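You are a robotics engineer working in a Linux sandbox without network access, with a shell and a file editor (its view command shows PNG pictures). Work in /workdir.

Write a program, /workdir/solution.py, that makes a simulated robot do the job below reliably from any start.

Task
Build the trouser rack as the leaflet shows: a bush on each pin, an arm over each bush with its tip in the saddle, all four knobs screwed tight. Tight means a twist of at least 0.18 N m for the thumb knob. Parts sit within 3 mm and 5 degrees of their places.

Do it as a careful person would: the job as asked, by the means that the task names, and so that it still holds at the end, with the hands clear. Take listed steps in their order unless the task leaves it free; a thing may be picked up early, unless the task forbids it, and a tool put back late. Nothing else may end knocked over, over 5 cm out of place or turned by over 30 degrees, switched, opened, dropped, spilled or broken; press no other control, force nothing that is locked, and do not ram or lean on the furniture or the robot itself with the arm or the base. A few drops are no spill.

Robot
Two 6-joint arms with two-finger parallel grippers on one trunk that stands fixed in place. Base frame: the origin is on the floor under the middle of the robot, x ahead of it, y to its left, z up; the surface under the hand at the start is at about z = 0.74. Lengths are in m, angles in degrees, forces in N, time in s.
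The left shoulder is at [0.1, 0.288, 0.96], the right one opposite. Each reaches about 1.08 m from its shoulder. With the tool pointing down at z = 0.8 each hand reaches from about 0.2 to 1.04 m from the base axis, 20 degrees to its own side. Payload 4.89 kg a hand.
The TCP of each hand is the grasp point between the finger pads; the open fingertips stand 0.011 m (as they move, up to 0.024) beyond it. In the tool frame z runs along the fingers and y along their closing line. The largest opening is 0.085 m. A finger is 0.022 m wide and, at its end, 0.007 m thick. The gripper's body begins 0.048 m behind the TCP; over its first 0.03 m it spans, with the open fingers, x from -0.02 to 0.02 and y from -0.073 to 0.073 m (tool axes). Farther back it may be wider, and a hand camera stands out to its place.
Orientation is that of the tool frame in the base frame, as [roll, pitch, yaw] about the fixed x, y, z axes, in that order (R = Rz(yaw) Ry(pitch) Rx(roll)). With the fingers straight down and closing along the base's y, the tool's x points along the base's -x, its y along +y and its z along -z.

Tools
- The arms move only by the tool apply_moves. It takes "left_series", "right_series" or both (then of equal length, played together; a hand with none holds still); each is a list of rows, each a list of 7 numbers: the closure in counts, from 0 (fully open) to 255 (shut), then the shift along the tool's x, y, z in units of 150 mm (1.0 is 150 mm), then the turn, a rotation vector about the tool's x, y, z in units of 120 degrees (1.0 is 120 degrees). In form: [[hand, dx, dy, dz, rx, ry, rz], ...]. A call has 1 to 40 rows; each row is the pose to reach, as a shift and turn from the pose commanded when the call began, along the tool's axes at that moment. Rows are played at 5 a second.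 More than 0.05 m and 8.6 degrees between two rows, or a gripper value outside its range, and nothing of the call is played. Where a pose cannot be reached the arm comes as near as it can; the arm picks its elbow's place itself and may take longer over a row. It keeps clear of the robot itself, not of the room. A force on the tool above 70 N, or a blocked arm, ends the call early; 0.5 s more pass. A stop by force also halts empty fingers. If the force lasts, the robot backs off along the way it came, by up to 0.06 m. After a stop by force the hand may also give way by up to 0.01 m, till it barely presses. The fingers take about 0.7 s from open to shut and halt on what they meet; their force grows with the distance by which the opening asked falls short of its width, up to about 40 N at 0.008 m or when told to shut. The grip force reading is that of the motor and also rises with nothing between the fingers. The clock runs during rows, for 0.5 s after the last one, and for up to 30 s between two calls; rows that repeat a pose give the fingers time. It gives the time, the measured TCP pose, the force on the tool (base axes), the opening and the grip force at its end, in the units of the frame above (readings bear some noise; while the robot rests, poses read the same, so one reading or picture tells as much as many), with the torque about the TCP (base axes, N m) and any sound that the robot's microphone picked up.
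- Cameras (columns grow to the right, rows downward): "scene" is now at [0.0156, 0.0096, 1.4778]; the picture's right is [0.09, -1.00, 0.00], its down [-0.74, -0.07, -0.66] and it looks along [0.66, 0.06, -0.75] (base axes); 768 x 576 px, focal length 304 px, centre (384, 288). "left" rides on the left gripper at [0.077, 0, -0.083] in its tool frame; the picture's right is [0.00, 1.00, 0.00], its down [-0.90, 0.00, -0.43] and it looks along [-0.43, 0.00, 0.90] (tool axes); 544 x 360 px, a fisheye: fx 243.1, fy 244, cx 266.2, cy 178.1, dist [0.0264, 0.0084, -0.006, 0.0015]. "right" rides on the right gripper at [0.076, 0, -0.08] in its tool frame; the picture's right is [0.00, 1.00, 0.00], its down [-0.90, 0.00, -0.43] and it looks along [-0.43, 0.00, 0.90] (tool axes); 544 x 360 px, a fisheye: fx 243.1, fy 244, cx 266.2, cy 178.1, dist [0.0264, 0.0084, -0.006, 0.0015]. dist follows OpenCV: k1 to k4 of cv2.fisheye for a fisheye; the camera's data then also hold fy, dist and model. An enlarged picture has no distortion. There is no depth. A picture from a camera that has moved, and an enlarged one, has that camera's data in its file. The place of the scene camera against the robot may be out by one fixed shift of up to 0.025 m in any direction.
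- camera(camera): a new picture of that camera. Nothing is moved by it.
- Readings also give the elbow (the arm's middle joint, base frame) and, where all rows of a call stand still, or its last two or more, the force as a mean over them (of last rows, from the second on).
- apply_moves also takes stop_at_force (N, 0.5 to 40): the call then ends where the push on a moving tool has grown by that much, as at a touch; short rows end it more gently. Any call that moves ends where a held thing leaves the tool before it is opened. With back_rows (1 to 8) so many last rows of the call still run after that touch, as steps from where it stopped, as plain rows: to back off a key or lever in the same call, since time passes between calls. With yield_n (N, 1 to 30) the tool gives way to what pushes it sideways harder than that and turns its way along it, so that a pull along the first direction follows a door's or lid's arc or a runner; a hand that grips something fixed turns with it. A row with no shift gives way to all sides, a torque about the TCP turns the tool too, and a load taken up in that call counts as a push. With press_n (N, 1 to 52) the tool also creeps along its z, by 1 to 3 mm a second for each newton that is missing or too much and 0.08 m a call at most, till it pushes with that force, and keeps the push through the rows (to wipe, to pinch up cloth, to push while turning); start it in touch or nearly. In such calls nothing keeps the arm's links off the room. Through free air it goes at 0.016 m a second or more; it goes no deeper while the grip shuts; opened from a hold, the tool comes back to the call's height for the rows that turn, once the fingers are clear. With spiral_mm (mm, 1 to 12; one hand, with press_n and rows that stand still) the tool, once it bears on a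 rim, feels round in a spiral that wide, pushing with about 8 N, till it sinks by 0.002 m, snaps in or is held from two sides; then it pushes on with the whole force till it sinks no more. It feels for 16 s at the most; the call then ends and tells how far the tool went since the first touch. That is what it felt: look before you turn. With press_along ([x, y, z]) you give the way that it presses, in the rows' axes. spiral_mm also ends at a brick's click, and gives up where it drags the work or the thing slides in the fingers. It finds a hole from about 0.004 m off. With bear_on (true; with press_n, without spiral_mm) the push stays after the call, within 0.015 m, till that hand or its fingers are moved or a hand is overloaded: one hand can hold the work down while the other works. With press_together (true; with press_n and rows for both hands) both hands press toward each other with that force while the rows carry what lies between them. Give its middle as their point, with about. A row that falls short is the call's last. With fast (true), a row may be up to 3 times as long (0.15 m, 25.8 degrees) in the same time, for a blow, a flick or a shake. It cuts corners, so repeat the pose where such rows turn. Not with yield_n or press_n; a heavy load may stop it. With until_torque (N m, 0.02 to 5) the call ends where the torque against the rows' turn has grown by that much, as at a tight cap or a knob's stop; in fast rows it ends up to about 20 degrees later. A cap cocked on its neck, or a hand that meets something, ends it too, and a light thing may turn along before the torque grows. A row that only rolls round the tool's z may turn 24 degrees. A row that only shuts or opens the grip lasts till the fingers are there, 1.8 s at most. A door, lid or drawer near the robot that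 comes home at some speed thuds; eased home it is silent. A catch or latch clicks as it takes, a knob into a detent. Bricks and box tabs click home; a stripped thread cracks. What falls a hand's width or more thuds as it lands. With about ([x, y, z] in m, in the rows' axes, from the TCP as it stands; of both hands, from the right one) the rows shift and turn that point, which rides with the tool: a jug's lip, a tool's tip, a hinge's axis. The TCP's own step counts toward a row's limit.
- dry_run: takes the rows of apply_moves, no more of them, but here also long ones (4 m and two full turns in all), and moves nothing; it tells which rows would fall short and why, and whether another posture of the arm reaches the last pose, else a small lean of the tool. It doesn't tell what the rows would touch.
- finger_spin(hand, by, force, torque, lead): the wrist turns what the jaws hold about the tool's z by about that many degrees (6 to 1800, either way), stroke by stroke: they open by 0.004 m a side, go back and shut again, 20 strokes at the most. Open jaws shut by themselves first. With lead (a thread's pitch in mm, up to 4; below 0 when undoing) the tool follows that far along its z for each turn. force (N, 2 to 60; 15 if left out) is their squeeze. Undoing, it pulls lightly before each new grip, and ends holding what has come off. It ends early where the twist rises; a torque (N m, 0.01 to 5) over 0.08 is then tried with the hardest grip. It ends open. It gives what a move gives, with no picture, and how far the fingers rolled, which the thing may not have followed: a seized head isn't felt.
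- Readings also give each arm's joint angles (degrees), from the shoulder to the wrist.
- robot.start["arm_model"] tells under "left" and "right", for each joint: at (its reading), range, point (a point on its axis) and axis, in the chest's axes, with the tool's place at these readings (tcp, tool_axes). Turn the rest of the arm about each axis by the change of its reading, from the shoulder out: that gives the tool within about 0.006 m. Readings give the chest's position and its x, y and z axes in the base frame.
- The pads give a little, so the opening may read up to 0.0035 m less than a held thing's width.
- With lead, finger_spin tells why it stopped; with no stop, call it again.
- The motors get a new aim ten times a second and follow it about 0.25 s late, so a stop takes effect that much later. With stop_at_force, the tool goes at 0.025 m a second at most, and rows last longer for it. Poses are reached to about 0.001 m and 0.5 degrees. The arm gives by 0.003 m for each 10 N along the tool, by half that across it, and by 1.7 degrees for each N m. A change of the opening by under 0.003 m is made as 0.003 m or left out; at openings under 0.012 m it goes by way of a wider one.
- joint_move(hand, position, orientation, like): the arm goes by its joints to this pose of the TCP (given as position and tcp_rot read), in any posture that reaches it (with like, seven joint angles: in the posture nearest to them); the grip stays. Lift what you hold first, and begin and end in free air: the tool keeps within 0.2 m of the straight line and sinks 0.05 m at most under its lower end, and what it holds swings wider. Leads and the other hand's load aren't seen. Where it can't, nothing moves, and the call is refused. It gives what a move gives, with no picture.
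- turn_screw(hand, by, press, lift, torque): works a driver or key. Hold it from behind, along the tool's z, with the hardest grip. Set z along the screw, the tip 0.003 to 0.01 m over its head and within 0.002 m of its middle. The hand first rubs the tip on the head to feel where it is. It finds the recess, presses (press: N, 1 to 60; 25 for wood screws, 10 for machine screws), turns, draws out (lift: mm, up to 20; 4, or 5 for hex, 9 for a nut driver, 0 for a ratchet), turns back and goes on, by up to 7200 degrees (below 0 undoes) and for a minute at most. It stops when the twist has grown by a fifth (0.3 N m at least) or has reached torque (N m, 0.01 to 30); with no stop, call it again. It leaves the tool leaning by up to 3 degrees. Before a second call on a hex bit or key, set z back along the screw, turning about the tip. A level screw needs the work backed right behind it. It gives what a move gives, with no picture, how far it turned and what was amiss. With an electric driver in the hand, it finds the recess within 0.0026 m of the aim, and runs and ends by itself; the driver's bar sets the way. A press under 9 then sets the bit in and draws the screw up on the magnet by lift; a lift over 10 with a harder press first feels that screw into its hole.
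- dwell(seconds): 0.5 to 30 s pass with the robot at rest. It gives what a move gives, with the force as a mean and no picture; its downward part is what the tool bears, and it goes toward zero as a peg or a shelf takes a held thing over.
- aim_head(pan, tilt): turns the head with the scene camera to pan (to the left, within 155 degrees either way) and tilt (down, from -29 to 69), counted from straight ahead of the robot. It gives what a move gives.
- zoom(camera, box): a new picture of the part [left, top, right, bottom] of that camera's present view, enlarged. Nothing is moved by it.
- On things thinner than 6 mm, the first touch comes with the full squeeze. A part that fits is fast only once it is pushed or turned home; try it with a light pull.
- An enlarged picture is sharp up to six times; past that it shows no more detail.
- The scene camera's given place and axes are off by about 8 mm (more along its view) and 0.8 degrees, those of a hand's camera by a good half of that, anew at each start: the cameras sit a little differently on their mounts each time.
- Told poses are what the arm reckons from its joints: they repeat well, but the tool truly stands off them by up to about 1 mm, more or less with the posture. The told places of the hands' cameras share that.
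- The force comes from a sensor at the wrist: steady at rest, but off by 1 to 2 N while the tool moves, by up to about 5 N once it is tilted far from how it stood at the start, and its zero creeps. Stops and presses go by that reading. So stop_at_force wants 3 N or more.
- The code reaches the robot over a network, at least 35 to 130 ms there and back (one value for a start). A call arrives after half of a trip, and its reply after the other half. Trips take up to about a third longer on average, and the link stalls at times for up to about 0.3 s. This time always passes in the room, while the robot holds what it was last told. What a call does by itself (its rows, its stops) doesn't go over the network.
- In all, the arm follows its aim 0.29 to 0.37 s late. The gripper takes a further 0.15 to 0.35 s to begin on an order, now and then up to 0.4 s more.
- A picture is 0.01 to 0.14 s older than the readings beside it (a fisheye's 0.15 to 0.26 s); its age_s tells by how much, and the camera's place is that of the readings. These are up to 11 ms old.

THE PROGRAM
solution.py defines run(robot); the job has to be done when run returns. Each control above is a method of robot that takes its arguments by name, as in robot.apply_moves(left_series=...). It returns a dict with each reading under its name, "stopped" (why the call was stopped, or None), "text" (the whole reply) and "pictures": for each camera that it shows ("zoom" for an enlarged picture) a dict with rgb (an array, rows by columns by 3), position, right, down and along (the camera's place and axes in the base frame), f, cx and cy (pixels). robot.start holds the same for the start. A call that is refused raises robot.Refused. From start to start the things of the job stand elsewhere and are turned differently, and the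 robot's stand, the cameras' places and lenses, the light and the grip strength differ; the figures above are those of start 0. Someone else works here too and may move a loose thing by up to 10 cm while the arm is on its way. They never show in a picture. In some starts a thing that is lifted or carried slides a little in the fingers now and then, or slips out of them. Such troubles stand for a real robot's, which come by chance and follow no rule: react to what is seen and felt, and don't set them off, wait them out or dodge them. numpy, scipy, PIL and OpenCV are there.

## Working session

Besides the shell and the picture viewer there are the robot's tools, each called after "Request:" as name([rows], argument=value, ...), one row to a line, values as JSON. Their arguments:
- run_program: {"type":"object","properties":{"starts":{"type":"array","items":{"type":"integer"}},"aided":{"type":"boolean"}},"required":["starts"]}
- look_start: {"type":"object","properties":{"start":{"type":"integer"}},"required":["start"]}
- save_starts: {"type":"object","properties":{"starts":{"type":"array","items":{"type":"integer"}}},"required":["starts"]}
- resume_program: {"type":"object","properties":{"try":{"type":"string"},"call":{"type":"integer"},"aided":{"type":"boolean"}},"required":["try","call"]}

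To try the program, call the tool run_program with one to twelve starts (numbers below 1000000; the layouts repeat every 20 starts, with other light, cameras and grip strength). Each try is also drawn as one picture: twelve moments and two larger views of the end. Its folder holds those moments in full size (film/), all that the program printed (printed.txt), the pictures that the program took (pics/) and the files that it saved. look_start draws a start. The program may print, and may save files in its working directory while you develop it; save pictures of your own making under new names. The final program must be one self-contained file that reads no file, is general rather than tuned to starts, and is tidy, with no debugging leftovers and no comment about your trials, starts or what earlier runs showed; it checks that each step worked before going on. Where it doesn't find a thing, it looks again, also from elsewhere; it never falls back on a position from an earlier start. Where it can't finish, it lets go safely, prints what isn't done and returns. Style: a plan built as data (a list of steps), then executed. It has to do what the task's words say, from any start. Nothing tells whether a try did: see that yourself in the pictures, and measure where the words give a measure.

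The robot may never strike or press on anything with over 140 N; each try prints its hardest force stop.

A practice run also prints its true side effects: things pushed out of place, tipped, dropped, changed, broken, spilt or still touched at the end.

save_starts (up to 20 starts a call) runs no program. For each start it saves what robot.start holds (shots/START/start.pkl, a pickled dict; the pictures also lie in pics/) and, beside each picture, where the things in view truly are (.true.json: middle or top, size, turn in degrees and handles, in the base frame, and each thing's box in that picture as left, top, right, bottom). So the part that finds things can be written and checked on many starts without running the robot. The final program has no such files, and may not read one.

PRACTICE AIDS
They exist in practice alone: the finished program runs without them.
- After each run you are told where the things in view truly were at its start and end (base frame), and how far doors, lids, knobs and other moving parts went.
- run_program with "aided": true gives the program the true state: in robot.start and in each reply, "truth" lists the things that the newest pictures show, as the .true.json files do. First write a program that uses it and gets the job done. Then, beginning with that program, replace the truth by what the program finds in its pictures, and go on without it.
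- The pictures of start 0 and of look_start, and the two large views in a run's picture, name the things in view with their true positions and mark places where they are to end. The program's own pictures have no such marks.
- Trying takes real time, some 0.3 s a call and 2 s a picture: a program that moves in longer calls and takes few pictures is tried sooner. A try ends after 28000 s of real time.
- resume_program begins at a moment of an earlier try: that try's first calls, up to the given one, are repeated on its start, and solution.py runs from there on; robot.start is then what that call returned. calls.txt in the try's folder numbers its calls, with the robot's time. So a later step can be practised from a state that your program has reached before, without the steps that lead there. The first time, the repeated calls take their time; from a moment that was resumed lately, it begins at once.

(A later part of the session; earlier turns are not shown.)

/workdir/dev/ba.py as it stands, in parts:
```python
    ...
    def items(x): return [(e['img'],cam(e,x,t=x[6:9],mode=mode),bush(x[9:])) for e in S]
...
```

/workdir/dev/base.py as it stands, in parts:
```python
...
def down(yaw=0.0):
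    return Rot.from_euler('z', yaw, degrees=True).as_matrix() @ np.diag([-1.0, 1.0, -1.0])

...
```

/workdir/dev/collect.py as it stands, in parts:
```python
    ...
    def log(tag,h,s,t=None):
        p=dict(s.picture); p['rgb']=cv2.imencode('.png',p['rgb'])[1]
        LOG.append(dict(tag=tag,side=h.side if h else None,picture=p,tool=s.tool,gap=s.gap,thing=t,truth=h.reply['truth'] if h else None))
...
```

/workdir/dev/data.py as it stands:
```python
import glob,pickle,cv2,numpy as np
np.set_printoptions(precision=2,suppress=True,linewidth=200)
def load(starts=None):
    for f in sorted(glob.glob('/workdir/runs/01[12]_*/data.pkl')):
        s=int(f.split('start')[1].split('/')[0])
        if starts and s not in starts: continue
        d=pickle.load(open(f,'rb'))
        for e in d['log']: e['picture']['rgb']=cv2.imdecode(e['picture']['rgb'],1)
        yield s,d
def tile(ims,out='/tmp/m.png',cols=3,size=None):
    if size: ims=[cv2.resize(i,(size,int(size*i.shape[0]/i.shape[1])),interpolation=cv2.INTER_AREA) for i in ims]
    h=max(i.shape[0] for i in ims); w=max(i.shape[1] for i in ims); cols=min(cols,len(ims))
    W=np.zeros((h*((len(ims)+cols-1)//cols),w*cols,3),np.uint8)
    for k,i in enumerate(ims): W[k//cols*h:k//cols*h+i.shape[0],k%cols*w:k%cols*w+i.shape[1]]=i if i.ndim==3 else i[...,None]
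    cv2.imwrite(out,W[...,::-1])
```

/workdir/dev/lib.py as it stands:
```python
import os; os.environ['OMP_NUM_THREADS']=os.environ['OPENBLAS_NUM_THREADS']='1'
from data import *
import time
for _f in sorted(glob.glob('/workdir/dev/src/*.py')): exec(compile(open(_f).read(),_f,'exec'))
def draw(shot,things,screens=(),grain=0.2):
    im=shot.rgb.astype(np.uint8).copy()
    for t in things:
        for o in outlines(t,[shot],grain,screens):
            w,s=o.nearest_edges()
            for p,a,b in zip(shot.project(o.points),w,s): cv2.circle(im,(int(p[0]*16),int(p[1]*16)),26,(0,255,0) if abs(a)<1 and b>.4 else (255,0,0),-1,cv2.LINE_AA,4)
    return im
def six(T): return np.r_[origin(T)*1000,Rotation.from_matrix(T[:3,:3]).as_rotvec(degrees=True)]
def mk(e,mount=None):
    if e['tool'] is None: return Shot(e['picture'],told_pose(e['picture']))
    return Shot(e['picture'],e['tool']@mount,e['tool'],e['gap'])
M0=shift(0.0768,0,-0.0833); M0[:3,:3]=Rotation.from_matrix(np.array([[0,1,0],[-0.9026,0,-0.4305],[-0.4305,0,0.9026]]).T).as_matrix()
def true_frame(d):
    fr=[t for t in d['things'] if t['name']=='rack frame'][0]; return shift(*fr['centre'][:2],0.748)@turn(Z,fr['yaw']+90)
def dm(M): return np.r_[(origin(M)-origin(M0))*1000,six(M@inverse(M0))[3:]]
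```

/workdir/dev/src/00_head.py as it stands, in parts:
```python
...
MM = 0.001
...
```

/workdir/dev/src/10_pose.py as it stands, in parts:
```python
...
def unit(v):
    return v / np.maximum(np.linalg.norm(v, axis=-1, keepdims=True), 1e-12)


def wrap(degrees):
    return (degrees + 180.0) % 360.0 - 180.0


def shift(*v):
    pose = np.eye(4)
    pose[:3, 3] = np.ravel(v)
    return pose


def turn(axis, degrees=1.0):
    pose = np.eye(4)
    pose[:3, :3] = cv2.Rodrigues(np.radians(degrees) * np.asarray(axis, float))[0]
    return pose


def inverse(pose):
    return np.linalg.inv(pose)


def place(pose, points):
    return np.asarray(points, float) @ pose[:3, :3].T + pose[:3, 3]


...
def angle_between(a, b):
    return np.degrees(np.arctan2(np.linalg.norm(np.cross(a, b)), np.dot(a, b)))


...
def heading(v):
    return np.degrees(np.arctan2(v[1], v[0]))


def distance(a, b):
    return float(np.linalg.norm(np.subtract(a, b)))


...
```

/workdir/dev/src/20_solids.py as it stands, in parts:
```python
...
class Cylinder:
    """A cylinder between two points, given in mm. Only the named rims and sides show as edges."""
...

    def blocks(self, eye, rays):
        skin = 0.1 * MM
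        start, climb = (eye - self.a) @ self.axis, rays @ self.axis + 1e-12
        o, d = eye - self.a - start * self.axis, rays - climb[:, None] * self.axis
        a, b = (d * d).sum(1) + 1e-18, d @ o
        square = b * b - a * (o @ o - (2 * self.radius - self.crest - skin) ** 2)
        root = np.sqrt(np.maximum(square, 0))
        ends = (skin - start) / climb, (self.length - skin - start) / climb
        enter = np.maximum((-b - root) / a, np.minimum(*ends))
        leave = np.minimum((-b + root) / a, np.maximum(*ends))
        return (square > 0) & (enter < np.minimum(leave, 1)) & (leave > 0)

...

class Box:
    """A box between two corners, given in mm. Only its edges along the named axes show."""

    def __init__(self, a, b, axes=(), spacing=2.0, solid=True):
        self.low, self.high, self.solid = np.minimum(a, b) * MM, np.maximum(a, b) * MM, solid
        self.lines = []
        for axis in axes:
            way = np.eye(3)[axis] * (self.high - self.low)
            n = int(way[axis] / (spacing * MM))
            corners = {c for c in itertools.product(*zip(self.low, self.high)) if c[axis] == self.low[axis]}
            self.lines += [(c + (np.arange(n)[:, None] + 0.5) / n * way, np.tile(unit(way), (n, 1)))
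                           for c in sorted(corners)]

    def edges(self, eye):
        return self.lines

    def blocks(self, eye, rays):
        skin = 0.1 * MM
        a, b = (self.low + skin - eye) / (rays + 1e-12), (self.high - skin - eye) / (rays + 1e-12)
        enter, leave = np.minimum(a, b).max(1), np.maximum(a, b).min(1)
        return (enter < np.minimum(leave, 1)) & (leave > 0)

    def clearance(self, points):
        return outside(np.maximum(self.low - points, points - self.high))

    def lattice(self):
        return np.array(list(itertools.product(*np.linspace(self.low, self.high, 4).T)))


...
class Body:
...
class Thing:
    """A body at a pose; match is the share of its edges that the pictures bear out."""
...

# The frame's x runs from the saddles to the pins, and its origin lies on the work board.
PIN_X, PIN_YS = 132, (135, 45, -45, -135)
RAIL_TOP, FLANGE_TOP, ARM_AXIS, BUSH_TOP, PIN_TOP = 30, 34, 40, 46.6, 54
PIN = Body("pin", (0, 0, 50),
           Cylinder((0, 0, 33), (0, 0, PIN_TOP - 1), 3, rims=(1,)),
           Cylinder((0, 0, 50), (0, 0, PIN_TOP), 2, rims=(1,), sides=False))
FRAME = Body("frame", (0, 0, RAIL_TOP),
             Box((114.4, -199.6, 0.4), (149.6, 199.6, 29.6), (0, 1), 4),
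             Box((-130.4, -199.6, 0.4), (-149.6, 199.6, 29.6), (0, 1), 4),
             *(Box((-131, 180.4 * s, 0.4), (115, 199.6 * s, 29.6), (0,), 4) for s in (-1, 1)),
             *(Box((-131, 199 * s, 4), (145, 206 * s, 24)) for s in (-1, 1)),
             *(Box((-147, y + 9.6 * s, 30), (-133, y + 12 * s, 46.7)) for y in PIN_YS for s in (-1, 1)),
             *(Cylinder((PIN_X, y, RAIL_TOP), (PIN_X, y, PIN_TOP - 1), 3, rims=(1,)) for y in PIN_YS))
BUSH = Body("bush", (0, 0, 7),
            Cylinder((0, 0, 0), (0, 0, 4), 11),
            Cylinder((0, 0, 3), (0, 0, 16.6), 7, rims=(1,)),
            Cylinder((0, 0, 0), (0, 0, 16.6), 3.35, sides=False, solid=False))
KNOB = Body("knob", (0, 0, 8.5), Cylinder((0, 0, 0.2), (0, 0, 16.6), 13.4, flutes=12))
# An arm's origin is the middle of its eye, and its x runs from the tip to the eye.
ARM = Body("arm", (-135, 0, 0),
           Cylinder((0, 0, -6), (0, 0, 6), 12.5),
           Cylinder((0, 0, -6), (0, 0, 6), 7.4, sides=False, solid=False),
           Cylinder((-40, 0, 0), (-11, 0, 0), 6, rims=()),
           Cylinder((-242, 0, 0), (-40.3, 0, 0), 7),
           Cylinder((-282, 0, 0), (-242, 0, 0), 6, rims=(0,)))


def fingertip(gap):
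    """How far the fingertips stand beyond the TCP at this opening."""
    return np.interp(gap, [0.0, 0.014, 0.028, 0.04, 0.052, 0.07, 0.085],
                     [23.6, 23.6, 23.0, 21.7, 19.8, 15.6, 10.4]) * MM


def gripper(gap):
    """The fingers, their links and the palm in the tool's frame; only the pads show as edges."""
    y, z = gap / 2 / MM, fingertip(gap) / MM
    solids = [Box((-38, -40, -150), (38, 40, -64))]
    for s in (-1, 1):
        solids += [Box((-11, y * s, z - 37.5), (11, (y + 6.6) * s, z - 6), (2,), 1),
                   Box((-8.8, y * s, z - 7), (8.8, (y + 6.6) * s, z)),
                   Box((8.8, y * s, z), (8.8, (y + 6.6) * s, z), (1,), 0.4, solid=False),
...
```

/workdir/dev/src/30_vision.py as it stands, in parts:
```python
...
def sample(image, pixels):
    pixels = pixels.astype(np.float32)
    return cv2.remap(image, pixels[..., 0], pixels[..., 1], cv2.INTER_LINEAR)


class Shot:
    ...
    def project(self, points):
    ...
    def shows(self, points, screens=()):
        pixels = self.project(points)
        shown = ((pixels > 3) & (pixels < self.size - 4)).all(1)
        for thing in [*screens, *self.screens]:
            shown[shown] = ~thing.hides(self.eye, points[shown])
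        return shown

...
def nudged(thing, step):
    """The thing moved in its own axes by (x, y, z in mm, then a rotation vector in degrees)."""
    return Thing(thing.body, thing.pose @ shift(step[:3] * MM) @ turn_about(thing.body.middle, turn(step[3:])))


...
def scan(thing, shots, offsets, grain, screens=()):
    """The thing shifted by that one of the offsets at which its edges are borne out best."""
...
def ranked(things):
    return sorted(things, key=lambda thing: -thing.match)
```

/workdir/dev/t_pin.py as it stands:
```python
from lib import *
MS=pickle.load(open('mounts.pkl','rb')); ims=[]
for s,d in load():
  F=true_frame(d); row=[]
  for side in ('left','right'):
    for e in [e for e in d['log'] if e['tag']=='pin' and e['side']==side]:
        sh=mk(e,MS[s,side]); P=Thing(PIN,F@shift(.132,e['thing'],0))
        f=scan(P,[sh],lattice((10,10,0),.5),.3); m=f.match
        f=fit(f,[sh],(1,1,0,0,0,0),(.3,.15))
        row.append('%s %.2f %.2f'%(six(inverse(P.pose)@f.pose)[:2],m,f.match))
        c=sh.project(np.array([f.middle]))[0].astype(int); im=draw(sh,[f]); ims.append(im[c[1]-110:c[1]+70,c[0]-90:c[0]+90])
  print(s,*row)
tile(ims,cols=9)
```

View /tmp/m.png

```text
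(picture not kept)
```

```bash
cd /workdir/dev
cat > src/40_find.py <<'E'
# ------------------------------------------------------------------------------- spotting parts

class TopView:
    """A shot redrawn as seen from straight above, on the level of a point and all round it."""

    CELL, HALF = 1.5 * MM, 180

    def __init__(self, shot, centre):
        steps = np.arange(-self.HALF, self.HALF + 1) * self.CELL
        self.points = centre + np.stack(np.meshgrid(steps, steps, [0.0]), -1)[:, :, 0]
        coarse = self.points[::4, ::4]
        shown = shot.shows(coarse.reshape(-1, 3)).reshape(coarse.shape[:2])
        self.shown = cv2.resize(shown.astype(np.float32), self.points.shape[:2]) > 0.99
        red, green, blue = np.moveaxis(np.log(sample(shot.rgb, shot.project(self.points)) + 15), -1, 0)
        self.blue, self.dark = blue - red, -np.maximum(red, blue)

    def beside(self, image, reach, degrees):
        """What the image holds this many mm away from each cell, in the given direction."""
        way = turn(Z, degrees)[:2, 0] * reach * MM / self.CELL
        return cv2.warpAffine(image, np.c_[np.eye(2), -way], image.shape, borderMode=cv2.BORDER_REPLICATE)

    def blobs(self, image):
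        """By how much a spot of a small part's size stands out from most of its surroundings."""
        smooth = cv2.GaussianBlur(image, (0, 0), 1.5)
        ring = np.sort([self.beside(smooth, 23, a) for a in range(0, 360, 30)], axis=0)
        return cv2.GaussianBlur(image, (0, 0), 4) - ring[6:11].mean(0)

    def bars(self):
        """How far a grey bar of an arm's size stands out from both of its sides, and its heading."""
        image, headings, scores = cv2.GaussianBlur(self.blue, (0, 0), 1.5), np.arange(0, 180, 4), []
        for a in headings:
            sides = np.maximum(self.beside(image, 13, a + 90), self.beside(image, 13, a - 90))
            end = np.round(turn(Z, a)[:2, 0] * 80).astype(int)
            line = cv2.line(np.zeros((161, 161), np.float32), (80 - end).tolist(), (80 + end).tolist(), 1)
            ridge = np.tanh((image - sides) / 0.08) * self.shown
            scores.append(cv2.filter2D(ridge, -1, line / line.sum(), borderType=cv2.BORDER_CONSTANT))
        return np.max(scores, axis=0), headings[np.argmax(scores, axis=0)]

    def spot(self, body):
        """Rough guesses at the things of this body that the view shows."""
        headings = np.zeros(self.shown.shape)
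        if body is ARM:
            score, headings = self.bars()
        else:
            score = self.blobs(self.blue if body is BUSH else self.dark - np.maximum(2 * self.blue - 0.5, 0))
        score, found = score * self.shown, []
        while score.max() > 0.2 and len(found) < 8:
            cell = np.unravel_index(np.argmax(score), score.shape)
            pose = shift(self.points[cell]) @ turn(Z, headings[cell])
            found.append(Thing(body, pose @ shift(-body.middle), float(score[cell])))
            along, across, _ = np.moveaxis(abs(place(inverse(pose), self.points)), -1, 0)
            score[(along < (0.22 if body is ARM else 0.02)) & (across < 0.02)] = 0
        return found


E
cat > t_spot.py <<'E'
from lib import *
MS=pickle.load(open('mounts.pkl','rb')); ims=[]
N={'nylon bush':BUSH,'thumb knob':KNOB,'trouser arm':ARM}
for s,d in load():
  F=true_frame(d)
  for side,sg in (('left',1),('right',-1)):
    for k,e in enumerate([e for e in d['log'] if e['tag']=='survey' and e['side']==side]):
        t0=time.time(); sh=mk(e,MS[s,side]); V=TopView(sh,place(F,[0,.33*sg,.008])); row=[]
        im=sample(sh.rgb,sh.project(V.points)).astype(np.uint8); im[~V.shown]//=3
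        px=lambda p:tuple(((p-V.points[0,0])[:2]/V.CELL).astype(int).tolist())
        for n,b in N.items():
            T=[np.array(t['centre']) for t in d['things'] if t['name']==n]; got=V.spot(b)
            lim=.05 if b is ARM else .015
            row.append(b.name+' '+' '.join(('%.2f' if min(distance(c,g.middle) for c in T)<lim else '(%.2f)')%g.match for g in got)+' MISS'*sum(1 for c in T if sh.shows(c[None])[0] and abs(c-V.points[180,180]).max()<.26 and not any(distance(c,g.middle)<lim for g in got)))
            for g in got:
                if b is ARM: cv2.line(im,px(place(g.pose,[0,0,0])),px(place(g.pose,[-.27,0,0])),(255,0,0))
                else: cv2.circle(im,px(g.middle),14,(0,255,255) if b is BUSH else (255,0,255))
        print(s,side[0],k,*row,sep=' | ')
        if s in (4,5,7,14): ims.append(im)
print(time.time()-t0); tile(ims,cols=4)
E
python3 t_spot.py
```

```text
4 | l | 0 | bush 0.56 0.51 | knob 1.18 1.08 (0.63) (0.53) (0.51) (0.49) (0.49) (0.42) MISS | arm 0.97 0.92 (0.58) (0.53) (0.38) (0.30) (0.28) (0.24)
4 | l | 1 | bush 0.69 0.66 | knob 1.14 0.89 (0.78) (0.53) (0.50) (0.49) (0.42) (0.40) MISS | arm 0.97 0.96 (0.83) (0.35) (0.26) (0.25) (0.24) (0.23)
4 | r | 0 | bush 0.73 0.60 (0.28) | knob 1.32 1.24 (0.72) (0.53) (0.52) (0.51) (0.49) (0.49) | arm 0.99 0.99 (0.78) (0.44) (0.22) (0.22) (0.20) (0.20)
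4 | r | 1 | bush 0.90 0.85 (0.33) | knob 1.21 1.11 (0.71) (0.67) (0.49) (0.49) (0.46) (0.43) | arm 0.99 0.99 (0.90) (0.28) (0.28) (0.25) (0.25)
1 | l | 0 | bush 0.86 0.79 (0.23) (0.20) | knob 1.19 0.89 (0.56) (0.47) (0.45) (0.45) (0.42) (0.42) | arm 0.97 0.97 (0.81) (0.46) (0.30) (0.27) (0.24) (0.23)
1 | l | 1 | bush 0.94 0.93 (0.28) | knob 1.07 0.78 (0.67) (0.57) (0.52) (0.46) (0.39) (0.37) | arm 0.98 0.97 (0.85) (0.22) (0.22) (0.20) (0.20)
1 | r | 0 | bush 0.92 0.74 | knob 1.10 1.04 (0.66) (0.53) (0.45) (0.43) (0.42) (0.41) | arm 0.97 0.97 (0.69) (0.45) (0.36) 0.36 (0.30) (0.27)
1 | r | 1 | bush 0.95 0.86 | knob 0.93 0.85 (0.65) (0.59) (0.53) (0.51) (0.44) (0.40) | arm 0.98 0.97 (0.90) (0.37) 0.35 (0.31) (0.22) (0.21)
13 | l | 0 | bush 0.98 0.78 | knob 1.05 0.90 (0.52) (0.47) (0.46) (0.37) (0.37) (0.36) | arm 0.97 0.95 (0.72) (0.47) (0.24) (0.24) (0.24) (0.22)
13 | l | 1 | bush 0.87 0.45 | knob 0.75 0.75 (0.60) (0.39) (0.38) (0.34) (0.32) (0.32) | arm 0.99 0.97 (0.89) (0.31) (0.28) (0.25) (0.24)
13 | r | 0 | bush 0.86 0.74 | knob 1.02 0.82 (0.77) (0.69) (0.67) (0.62) (0.37) (0.34) | arm 0.99 0.99 (0.64) (0.48) (0.27) (0.25) (0.21) (0.20)
13 | r | 1 | bush 0.93 0.84 | knob 0.77 0.72 (0.55) (0.53) (0.51) (0.38) (0.36) (0.35) | arm 0.99 0.99 (0.83) (0.35) (0.31) (0.25) (0.23)
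14 | l | 0 | bush 0.86 0.80 (0.21) MISS | knob 1.17 1.10 (0.56) (0.43) (0.41) (0.41) (0.39) (0.38) | arm 0.99 0.99 (0.65) (0.58) (0.30) (0.23) (0.21) (0.20)
14 | l | 1 | bush 0.92 0.89 MISS | knob 1.01 1.00 (0.60) (0.54) (0.49) (0.44) (0.42) (0.38) | arm 0.99 0.99 (0.86) (0.39) (0.27) (0.26) (0.23) (0.20)
14 | r | 0 | bush 0.83 0.79 (0.32) (0.27) (0.25) (0.25) | knob 1.18 1.09 (0.59) (0.57) (0.57) (0.54) (0.51) (0.41) | arm 0.99 0.98 (0.56) (0.46) (0.35) (0.34) (0.29) (0.27)
14 | r | 1 | bush 0.90 0.88 (0.34) (0.26) (0.22) (0.22) | knob 1.03 0.91 (0.56) (0.49) (0.47) (0.46) (0.44) (0.43) | arm 0.99 0.98 (0.78) (0.42) (0.38) (0.34) (0.21)
17 | l | 0 | bush 0.77 0.70 | knob 1.32 1.04 (0.61) (0.57) (0.56) (0.56) (0.54) (0.52) | arm 0.97 0.96 (0.52) (0.48) 0.26 (0.24) (0.22)
17 | l | 1 | bush 0.89 0.86 | knob 1.07 0.96 (0.88) (0.66) (0.61) (0.52) (0.52) (0.50) | arm 0.98 0.97 (0.89) (0.34) (0.25) 0.24 (0.21)
17 | r | 0 | bush 0.98 0.75 (0.21) (0.21) | knob 1.18 1.15 (0.64) (0.53) (0.50) (0.49) (0.49) (0.46) | arm 0.99 0.98 (0.62) (0.55) (0.27) (0.24) (0.23) (0.21)
17 | r | 1 | bush 0.91 (0.24) (0.22) | knob 1.01 1.00 (0.86) (0.54) (0.49) (0.47) (0.46) (0.45) | arm 0.99 0.99 (0.84) (0.30) (0.29) (0.27)
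5 | l | 0 | bush 0.75 0.72 (0.20) | knob 1.11 0.94 (0.59) (0.49) (0.48) (0.44) (0.42) (0.42) | arm 0.98 0.98 (0.82) (0.46) (0.26) (0.25) (0.25) (0.22)
5 | l | 1 | bush 0.89 0.85 (0.22) | knob 0.81 0.81 (0.74) (0.50) (0.47) (0.42) (0.39) (0.37) | arm 0.99 0.99 (0.88) (0.34) (0.28) (0.27) (0.20)
5 | r | 0 | bush 0.85 0.65 | knob 1.09 0.93 (0.66) (0.60) (0.59) (0.54) (0.37) (0.35) | arm 0.99 0.99 (0.68) (0.46) 0.31 0.27 (0.24) (0.24)
5 | r | 1 | bush 0.91 0.74 | knob 0.82 0.80 (0.70) (0.58) (0.55) (0.54) (0.42) (0.41) | arm 0.99 0.99 (0.86) (0.30) (0.27) (0.25) (0.24) (0.24)
7 | l | 0 | bush 0.96 0.91 (0.28) (0.21) | knob 0.99 0.91 (0.46) (0.44) (0.43) (0.42) (0.37) (0.37) | arm 1.00 0.98 (0.64) (0.48) (0.27) (0.24) (0.23) (0.22)
7 | l | 1 | bush (0.31) 0.31 (0.23) (0.21) | knob 0.75 0.71 (0.56) (0.38) (0.38) (0.36) (0.36) (0.33) | arm 1.00 0.99 (0.94) (0.28) (0.27) (0.27)
7 | r | 0 | bush 0.99 0.85 (0.30) (0.29) (0.20) | knob 0.91 0.82 (0.66) (0.58) (0.50) (0.33) (0.30) (0.29) | arm 0.99 0.99 (0.69) (0.47) (0.20)
7 | r | 1 | bush 0.55 (0.35) (0.25) | knob 0.96 0.72 (0.51) (0.44) (0.40) (0.39) (0.38) (0.37) | arm 0.99 0.99 (0.93) (0.22) (0.21) (0.21)
8 | l | 0 | bush 0.80 0.71 | knob 1.28 1.20 (0.60) (0.45) (0.44) (0.44) (0.41) (0.35) | arm 0.99 0.98 (0.48) (0.47) (0.29) (0.27) (0.25) (0.22)
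8 | l | 1 | bush 0.89 0.87 | knob 1.03 0.93 (0.67) (0.49) (0.47) (0.37) (0.34) (0.33) | arm 0.99 0.98 (0.88) (0.29) (0.29) (0.26)
8 | r | 0 | bush 0.81 0.80 (0.24) | knob 1.22 1.16 (0.57) (0.51) (0.37) (0.35) (0.32) (0.29) | arm 0.99 0.99 (0.65) (0.45) (0.25) (0.22) (0.20)
8 | r | 1 | bush 0.93 0.88 (0.29) | knob 1.16 1.03 (0.61) (0.51) (0.49) (0.34) (0.34) (0.31) | arm 0.99 0.99 (0.89) (0.24) (0.22) (0.21)
9 | l | 0 | bush 0.84 0.70 | knob 1.29 1.16 (0.56) (0.50) (0.49) (0.48) (0.48) (0.48) | arm 0.96 0.95 (0.82) (0.49) (0.34) (0.25)
9 | l | 1 | bush 0.93 0.87 | knob 1.08 0.93 (0.65) (0.45) (0.43) (0.41) (0.39) (0.36) | arm 0.98 0.97 (0.93) (0.34) (0.31) (0.25) (0.24)
9 | r | 0 | bush 0.85 0.78 | knob 1.16 1.09 (0.63) (0.58) (0.49) (0.45) (0.45) (0.41) | arm 0.98 0.98 (0.82) (0.48) (0.32) (0.28) (0.22)
9 | r | 1 | bush 0.91 0.90 | knob 1.00 0.98 (0.78) (0.70) (0.56) (0.54) (0.51) (0.51) | arm 0.97 0.97 (0.91) (0.31) (0.27) (0.26)
0.3221445083618164
```

View /tmp/m.png

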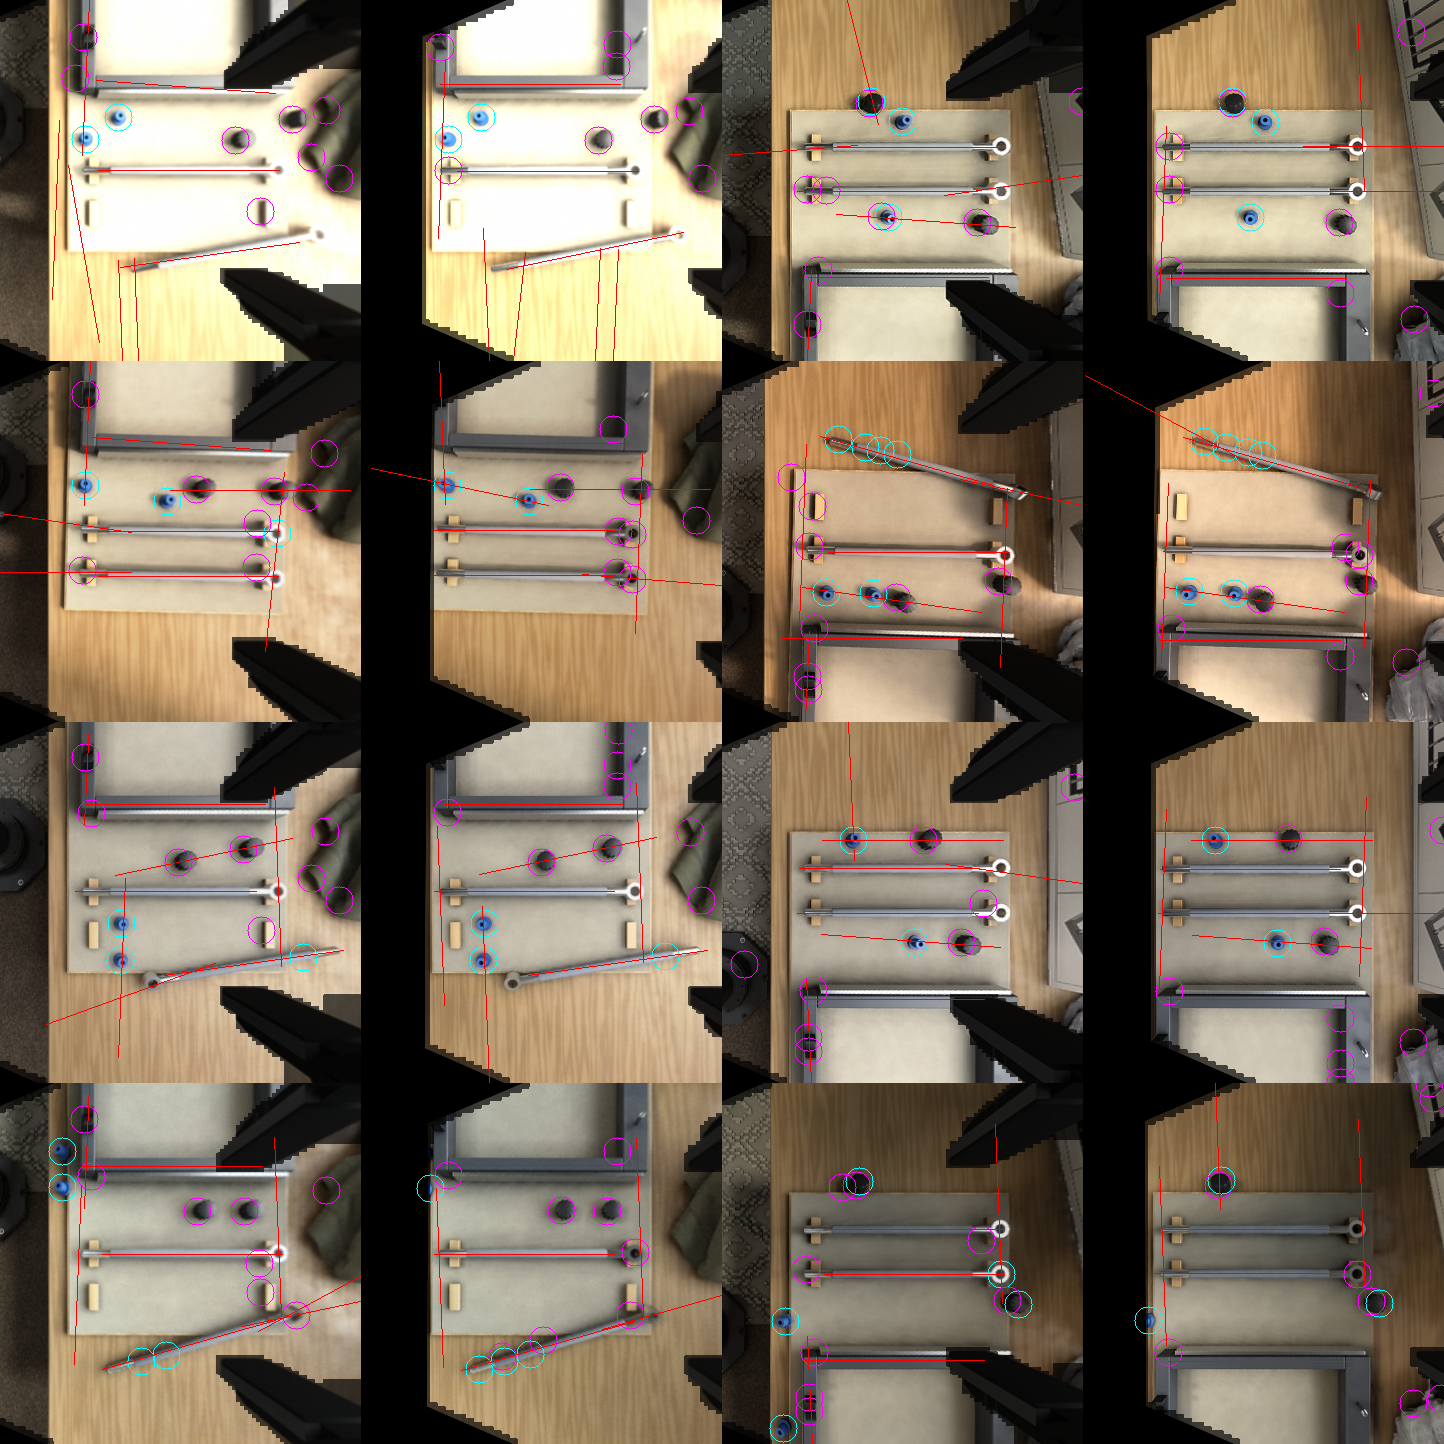

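```bash
cd /workdir/dev
python3 - <<'E'
import re
p='src/20_solids.py'; s=open(p).read()
a=s.index('class Box:'); b=s.index('    def blocks',a)
s=s[:a]+'''class Line:
    """A straight edge between two points, given in mm."""

    solid = False

    def __init__(self, a, b, spacing):
        points = np.linspace(a, b, int(distance(a, b) / spacing) + 2)[1:-1] * MM
        self.line = points, np.tile(unit(np.subtract(b, a)), (len(points), 1))

    def edges(self, eye):
        return [self.line]


class Box:
    """A box between two corners, given in mm, that hides and blocks but shows no edges."""

    solid = True

    def __init__(self, a, b):
        self.low, self.high = np.minimum(a, b) * MM, np.maximum(a, b) * MM

    def edges(self, eye):
        return []

'''+s[b:]
a=s.index("# The frame's x runs")
s=s[:a]+'''# The frame's x runs from the saddles to the pins, and its origin lies on the work board.
PIN_X, PIN_YS = 132, (135, 45, -135, -45)
RAIL_TOP, ARM_AXIS, BUSH_TOP, PIN_TOP = 30, 40, 46.6, 54
BOTH = (-1, 1)
FRAME = Body("frame", (0, 0, RAIL_TOP),
             Box((114, -200, 0), (150, 200, 29.6)),
             Box((-130, -200, 0), (-150, 200, 29.6)),
             *(Box((-131, 180 * s, 0), (115, 200 * s, 29.6)) for s in BOTH),
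             *(Box((-131, 199 * s, 4), (145, 206 * s, 24)) for s in BOTH),
             *(Box((-147, y + 9.6 * s, 30), (-133, y + 12 * s, 46.7)) for y in PIN_YS for s in BOTH),
             *(Cylinder((PIN_X, y, RAIL_TOP), (PIN_X, y, PIN_TOP - 1), 3, rims=(1,)) for y in PIN_YS),
             *(Line((x, -180, 29.8), (x, 180, 29.8), 3) for x in (-149.8, -130.2, 114.2, 149.8)),
             *(Line((-130, y * s, 29.8), (114, y * s, 29.8), 3) for y in (180.2, 199.8) for s in BOTH))
# What the hands keep off besides: the arms' rests, and all that lies or stands behind the board.
SURROUNDINGS = Body("surroundings", (0, 0, 0),
                    *(Box((120 * r, 297 * s, 0), (140 * r, 398 * s, 8)) for r in BOTH for s in BOTH),
                    Box((205, -400, 20), (600, 400, 135)),
                    Box((245, -900, 0), (600, 900, 270)))
PIN_END = (Cylinder((0, 0, 48), (0, 0, PIN_TOP - 1), 3),
           Cylinder((0, 0, 50), (0, 0, PIN_TOP), 2, rims=(1,), sides=False))
BARE_PIN = Body("pin", (0, 0, 48), *PIN_END, Cylinder((0, 0, 34), (0, 0, 48.5), 3, rims=()))
PIN_WITH_ARM = Body("pin", (0, 0, 48), *PIN_END,
                    Cylinder((0, 0, 40), (0, 0, BUSH_TOP), 7.1, rims=(1,), sides=False),
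                    Cylinder((0, 0, 34), (0, 0, 46), 12.5, rims=(1,), sides=False))
BUSH = Body("bush", (0, 0, 7),
            Cylinder((0, 0, 0), (0, 0, 4), 11),
            Cylinder((0, 0, 3), (0, 0, 16.6), 7, rims=(1,)),
            Cylinder((0, 0, 0), (0, 0, 16.6), 3.35, sides=False, solid=False))
KNOB = Body("knob", (0, 0, 8.4), Cylinder((0, 0, 0.2), (0, 0, 16.6), 13.4, flutes=12))
# An arm's origin is the middle of its eye, and its x runs from the tip to the eye.
EYE = Body("eye", (0, 0, 0),
           Cylinder((0, 0, -6), (0, 0, 6), 12.5),
           Cylinder((0, 0, -6), (0, 0, 6), 7.4, sides=False, solid=False),
           Cylinder((-40, 0, 0), (-11, 0, 0), 6, rims=()))
ARM = Body("arm", (-135, 0, 0), *EYE.solids,
           Cylinder((-242, 0, 0), (-40.3, 0, 0), 7),
           Cylinder((-282, 0, 0), (-242, 0, 0), 6, rims=(0,)))


def fingertip(gap):
    """How far the fingertips stand beyond the TCP at this opening."""
    return np.interp(gap, [0.0, 0.014, 0.028, 0.04, 0.052, 0.07, 0.085],
                     [23.6, 23.6, 23.0, 21.7, 19.8, 15.6, 10.4]) * MM


def gripper(gap):
    """The fingers, their links and the palm in the tool's frame; only the pads show as edges."""
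    y, z = gap / 2 / MM, fingertip(gap) / MM
    solids = [Box((-38, -40, -150), (38, 40, -64))]
    for s in BOTH:
        face, back = y * s, (y + 6.6) * s
        solids += [Line((11, back, z - 37), (11, back, z - 4), 1),
                   Line((-11, face, z - 37), (-11, face, z - 4), 1),
                   Line((11, face, z - 37.5), (11, back, z - 37.5), 0.5),
                   Line((8.8, face, z), (8.8, back, z), 0.4),
                   Box((-11, face, z - 37.5), (11, back, z - 3)),
                   Box((-8.8, face, z - 7), (8.8, back, z)),
                   Box((-7.5, (y + 4) * s, z - 40), (7.5, (y + 13.5) * s, z - 9)),
                   Box((-14, (y + 7) * s, z - 50), (14, (y + 15) * s, z - 38)),
                   Box((-14, (y + 10) * s, z - 62), (14, (y + 31) * s, z - 42)),
                   Box((-20, (y / 2 + 4.5) * s, -70), (20, (y + 14) * s, z - 50)),
                   Box((-14, 25 * s, -95), (14, (62 + y / 4) * s, z - 62))]
    return Body("gripper", (0, 0, z), *solids)


'''
open(p,'w').write(s)
E
cat > src/45_recognise.py <<'E'
# ---------------------------------------------------------------------------- recognising parts

def best(things):
    return ranked(things)[0]


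def sharpen(thing, shots, slack, screens=()):
    """The last, fine fit of a thing that is already within a millimetre or so."""
    if thing.body is KNOB:
        slack = (*slack[:5], 8)
        thing = best(fit(nudged(thing, np.r_[np.zeros(5), flute]), shots, slack, (0.3,), screens)
                     for flute in (-10, 0, 10))
    return fit(thing, shots, slack, (0.3, 0.15), screens)


def recognise_round(guess, shots, screens):
    """The pose of a bush or knob near the guess, whether it stands, leans, lies or is upside down."""
    body = guess.body
    tilts = [(0, 0)] + [(28, a) for a in range(0, 360, 45)]
    if body is BUSH:
        tilts += [(107, a) for a in range(0, 360, 20)] + [(180, 0)]
    else:
        tilts += [(90, a) for a in range(0, 180, 20)]
    poses = (shift(guess.middle) @ turn(Z, a) @ turn(Y, tilt) @ shift(-body.middle) for tilt, a in tilts)
    rough = ranked(scan(Thing(body, pose), shots, lattice((10, 10, 10), 2), 1.0, screens) for pose in poses)
    close = ranked(fit(thing, shots, (4, 4, 4, 20, 20, 0), (1.0, 0.5), screens) for thing in rough[:5])
    return best(sharpen(thing, shots, (1, 1, 1, 5, 5, 0), screens) for thing in close[:2])


def recognise_rod(guess, shots, screens):
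    """The two ways, likelier first, in which an arm may lie along the guess."""
    offsets = lattice((0, 12, 12), 2) @ guess.pose[:3, :3].T
    rod = best(scan(nudged(guess, np.r_[0, 0, 0, 0, pitch, yaw]), shots, offsets, 1.5, screens)
               for pitch in (-8, -4, 0, 4, 8) for yaw in (-3, -1.5, 0, 1.5, 3))
    rod = fit(rod, shots, (0, 4, 4, 0, 3, 2), (1.4, 0.7), screens)
    offsets = lattice((50, 0, 0), 1) @ rod.pose[:3, :3].T
    ways = (best(scan(nudged(nudged(rod, np.r_[0, 0, 0, end * Z]), np.r_[0, 0, 0, roll * X]),
                      shots, offsets, 0.7, screens) for roll in (-50, -25, 0, 25, 50)) for end in (0, 180))
    return ranked(fit(arm, shots, (2, 1, 1, 15, 1, 1), (0.7, 0.5), screens) for arm in ways)


def recognise_eye(arm, shots, screens=()):
    """The arm with its place and its roll taken from close shots of its eye."""
    offsets = lattice((5, 1, 2), 1) @ arm.pose[:3, :3].T
    rough = ranked(scan(Thing(EYE, arm.pose @ turn(X, roll)), shots, offsets, 0.6, screens)
                   for roll in range(-60, 61, 10))
    eye = best(fit(eye, shots, (2, 1, 1, 10, 0, 0), (0.6, 0.3, 0.15), screens) for eye in rough[:3])
    return Thing(ARM, eye.pose @ turn(X, 180 * (eye.axis[2] < 0)), eye.match)


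def recognise_frame(guess, shots, reach, grain, yaws=(0,), screens=()):
    """The frame, lying level at the guess's height and within this reach of it (mm)."""
    offsets = lattice((reach, reach, 0), 1.5 * grain)
    frame = best(scan(nudged(guess, np.r_[0, 0, 0, yaw * Z]), shots, offsets, grain, screens) for yaw in yaws)
    return fit(frame, shots, (2 * grain, 2 * grain, 0, 0, 0, 2), (grain, grain / 2), screens)


E
cat > t_rec.py <<'E'
from lib import *
MS=pickle.load(open('mounts.pkl','rb')); ims=[]; ime=[]
rng=np.random.default_rng(0)
for s,d in load():
  F=Thing(FRAME,true_frame(d)); rows={}
  for side in ('left','right'):
    g=lambda t:[e for e in d['log'] if e['tag']==t and e['side']==side]
    for n,b in (('bush',BUSH),('knob',KNOB)):
        B=g(n)
        for k in range(0,len(B),3):
            t=B[k]['thing']; shots=[mk(e,MS[s,side]) for e in B[k:k+3]]; c=np.array(t['centre']); t0=time.time()
            f=recognise_round(Thing(b,shift(*(c[:2]+rng.uniform(-.005,.005,2)),.748)),shots,[F])
            rows.setdefault(n,[]).append('%.2f d%.0f t%.0f/%s'%(f.match,distance(f.middle,c)/MM,angle_between(f.axis,Z),t.get('tilt')))
            if b is KNOB and f.match<.4: ims.append(draw(shots[0],[f])[100:444,100:444])
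    for k,e in enumerate(g('armwide')):
        t=e['thing']; c=np.array(t['centre']); sh=mk(e,MS[s,side]); t0=time.time()
        G=Thing(ARM,shift(*c[:2],.756)@turn(Z,t['yaw']+90+rng.uniform(-2,2))@shift(.135+rng.uniform(-.03,.03),rng.uniform(-.004,.004),0))
        W=recognise_rod(G,[sh],[F]); shots=[mk(x,MS[s,side]) for x in g('eye')[2*k:2*k+2]]
        w=fit(W[0],[sh]+shots,(3,3,5,15,2,1),(1.4,.7))
        f=recognise_eye(w,shots,[F])
        rows.setdefault('arm',[]).append('%.2f/%.2f %.2f d%.0f y%.1f t%.0f/%s'%(W[0].match,W[1].match,f.match,distance(f.middle,c)/MM,wrap(heading(f.pose[:3,0])-t['yaw']-90),angle_between(f.axis,Z),t.get('tilt')))
        if f.match<.42 or angle_between(f.axis,Z)>8: ime.append(draw(shots[0],[f])[170:514,100:444])
  for n in rows: print(s,n,*rows[n],sep=' | ')
print(time.time()-t0); tile(ims[:8]+ime[:10],cols=6,size=280)
E
python3 t_rec.py
```

```text
4 | bush | 0.57 d1 t0/0 | 0.61 d1 t0/0 | 0.69 d1 t0/0 | 0.69 d1 t0/0
4 | knob | 0.30 d1 t0/0 | 0.40 d1 t32/32 | 0.40 d1 t28/29 | 0.49 d0 t1/0
4 | arm | 0.33/0.30 0.08 d39 y-0.5 t4/0 | 0.30/0.29 0.07 d30 y-0.0 t33/15 | 0.50/0.35 0.52 d7 y-0.4 t3/0 | 0.37/0.29 0.10 d39 y-0.6 t73/0
1 | bush | 0.73 d0 t0/0 | 0.75 d0 t0/0 | 0.70 d1 t0/0 | 0.74 d1 t0/0
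1 | knob | 0.42 d1 t1/0 | 0.32 d1 t29/28 | 0.38 d1 t0/0 | 0.43 d0 t1/0
1 | arm | 0.37/0.29 0.14 d23 y0.2 t74/0 | 0.48/0.33 0.50 d3 y-0.5 t1/0 | 0.28/0.21 0.16 d14 y2.9 t5/0 | 0.54/0.39 0.54 d2 y0.4 t1/0
13 | bush | 0.72 d2 t30/30 | 0.69 d0 t0/0 | 0.64 d1 t0/0 | 0.65 d1 t0/0
13 | knob | 0.44 d2 t1/0 | 0.36 d1 t2/0 | 0.45 d0 t1/0 | 0.46 d1 t1/0
13 | arm | 0.47/0.31 0.21 d25 y-0.1 t9/0 | 0.44/0.29 0.58 d2 y0.7 t15/15 | 0.50/0.31 0.60 d3 y0.4 t1/0 | 0.56/0.31 0.28 d24 y0.2 t9/2
14 | bush | 0.58 d1 t1/0 | 0.42 d1 t0/0 | 0.76 d0 t0/0 | 0.72 d1 t0/0
14 | knob | 0.41 d0 t1/0 | 0.44 d0 t1/0 | 0.41 d1 t1/0 | 0.49 d1 t1/0
14 | arm | 0.33/0.29 0.10 d29 y-0.9 t74/0 | 0.32/0.25 0.15 d12 y1.7 t22/0 | 0.56/0.44 0.20 d29 y0.5 t13/0 | 0.49/0.36 0.61 d4 y-3.5 t47/46
17 | bush | 0.67 d1 t0/0 | 0.68 d1 t33/33 | 0.65 d1 t31/31 | 0.63 d0 t0/0
17 | knob | 0.37 d2 t1/0 | 0.41 d2 t1/0 | 0.43 d1 t1/0 | 0.42 d2 t1/0
17 | arm | 0.42/0.34 0.51 d2 y0.5 t2/0 | 0.31/0.23 0.00 d16 y-179.9 t60/0 | 0.42/0.30 0.77 d1 y0.8 t1/0 | 0.49/0.40 0.17 d42 y-0.7 t17/0
5 | bush | 0.64 d1 t0/0 | 0.68 d1 t0/0 | 0.75 d1 t0/0 | 0.71 d1 t0/0
5 | knob | 0.44 d1 t1/0 | 0.45 d1 t1/0 | 0.42 d1 t1/0 | 0.43 d1 t1/0
5 | arm | 0.49/0.34 0.21 d25 y-0.1 t7/0 | 0.44/0.30 0.30 d22 y0.1 t20/15 | 0.48/0.34 0.20 d30 y-0.0 t9/0 | 0.41/0.26 0.21 d6 y-0.5 t20/0
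7 | bush | 0.60 d1 t31/32 | 0.66 d1 t30/30 | 0.75 d1 t30/30 | 0.79 d1 t28/28
7 | knob | 0.34 d1 t1/0 | 0.37 d2 t1/0 | 0.41 d1 t22/23 | 0.32 d1 t1/0
7 | arm | 0.35/0.26 0.08 d21 y0.0 t77/0 | 0.48/0.33 0.13 d22 y1.8 t33/24 | 0.52/0.29 0.64 d1 y0.2 t1/0 | 0.31/0.30 0.07 d36 y-0.5 t32/0
8 | bush | 0.65 d1 t0/0 | 0.65 d1 t0/0 | 0.67 d1 t0/0 | 0.69 d0 t0/0
8 | knob | 0.39 d2 t1/0 | 0.41 d2 t1/0 | 0.25 d1 t35/33 | 0.46 d1 t1/0
8 | arm | 0.48/0.29 0.52 d3 y-0.3 t2/0 | 0.48/0.31 0.53 d3 y-0.9 t3/2 | 0.46/0.30 0.21 d30 y-0.2 t11/0 | 0.22/0.20 0.12 d18 y-3.4 t17/0
9 | bush | 0.62 d1 t0/0 | 0.61 d1 t0/0 | 0.74 d1 t0/0 | 0.74 d1 t0/0
9 | knob | 0.33 d1 t1/0 | 0.37 d1 t2/0 | 0.44 d1 t1/0 | 0.38 d1 t0/0
9 | arm | 0.31/0.26 0.11 d17 y0.9 t74/0 | 0.35/0.27 0.19 d12 y1.1 t77/0 | 0.37/0.31 0.21 d29 y0.1 t8/0 | 0.37/0.26 0.70 d3 y0.7 t1/0
0.5494358539581299
```

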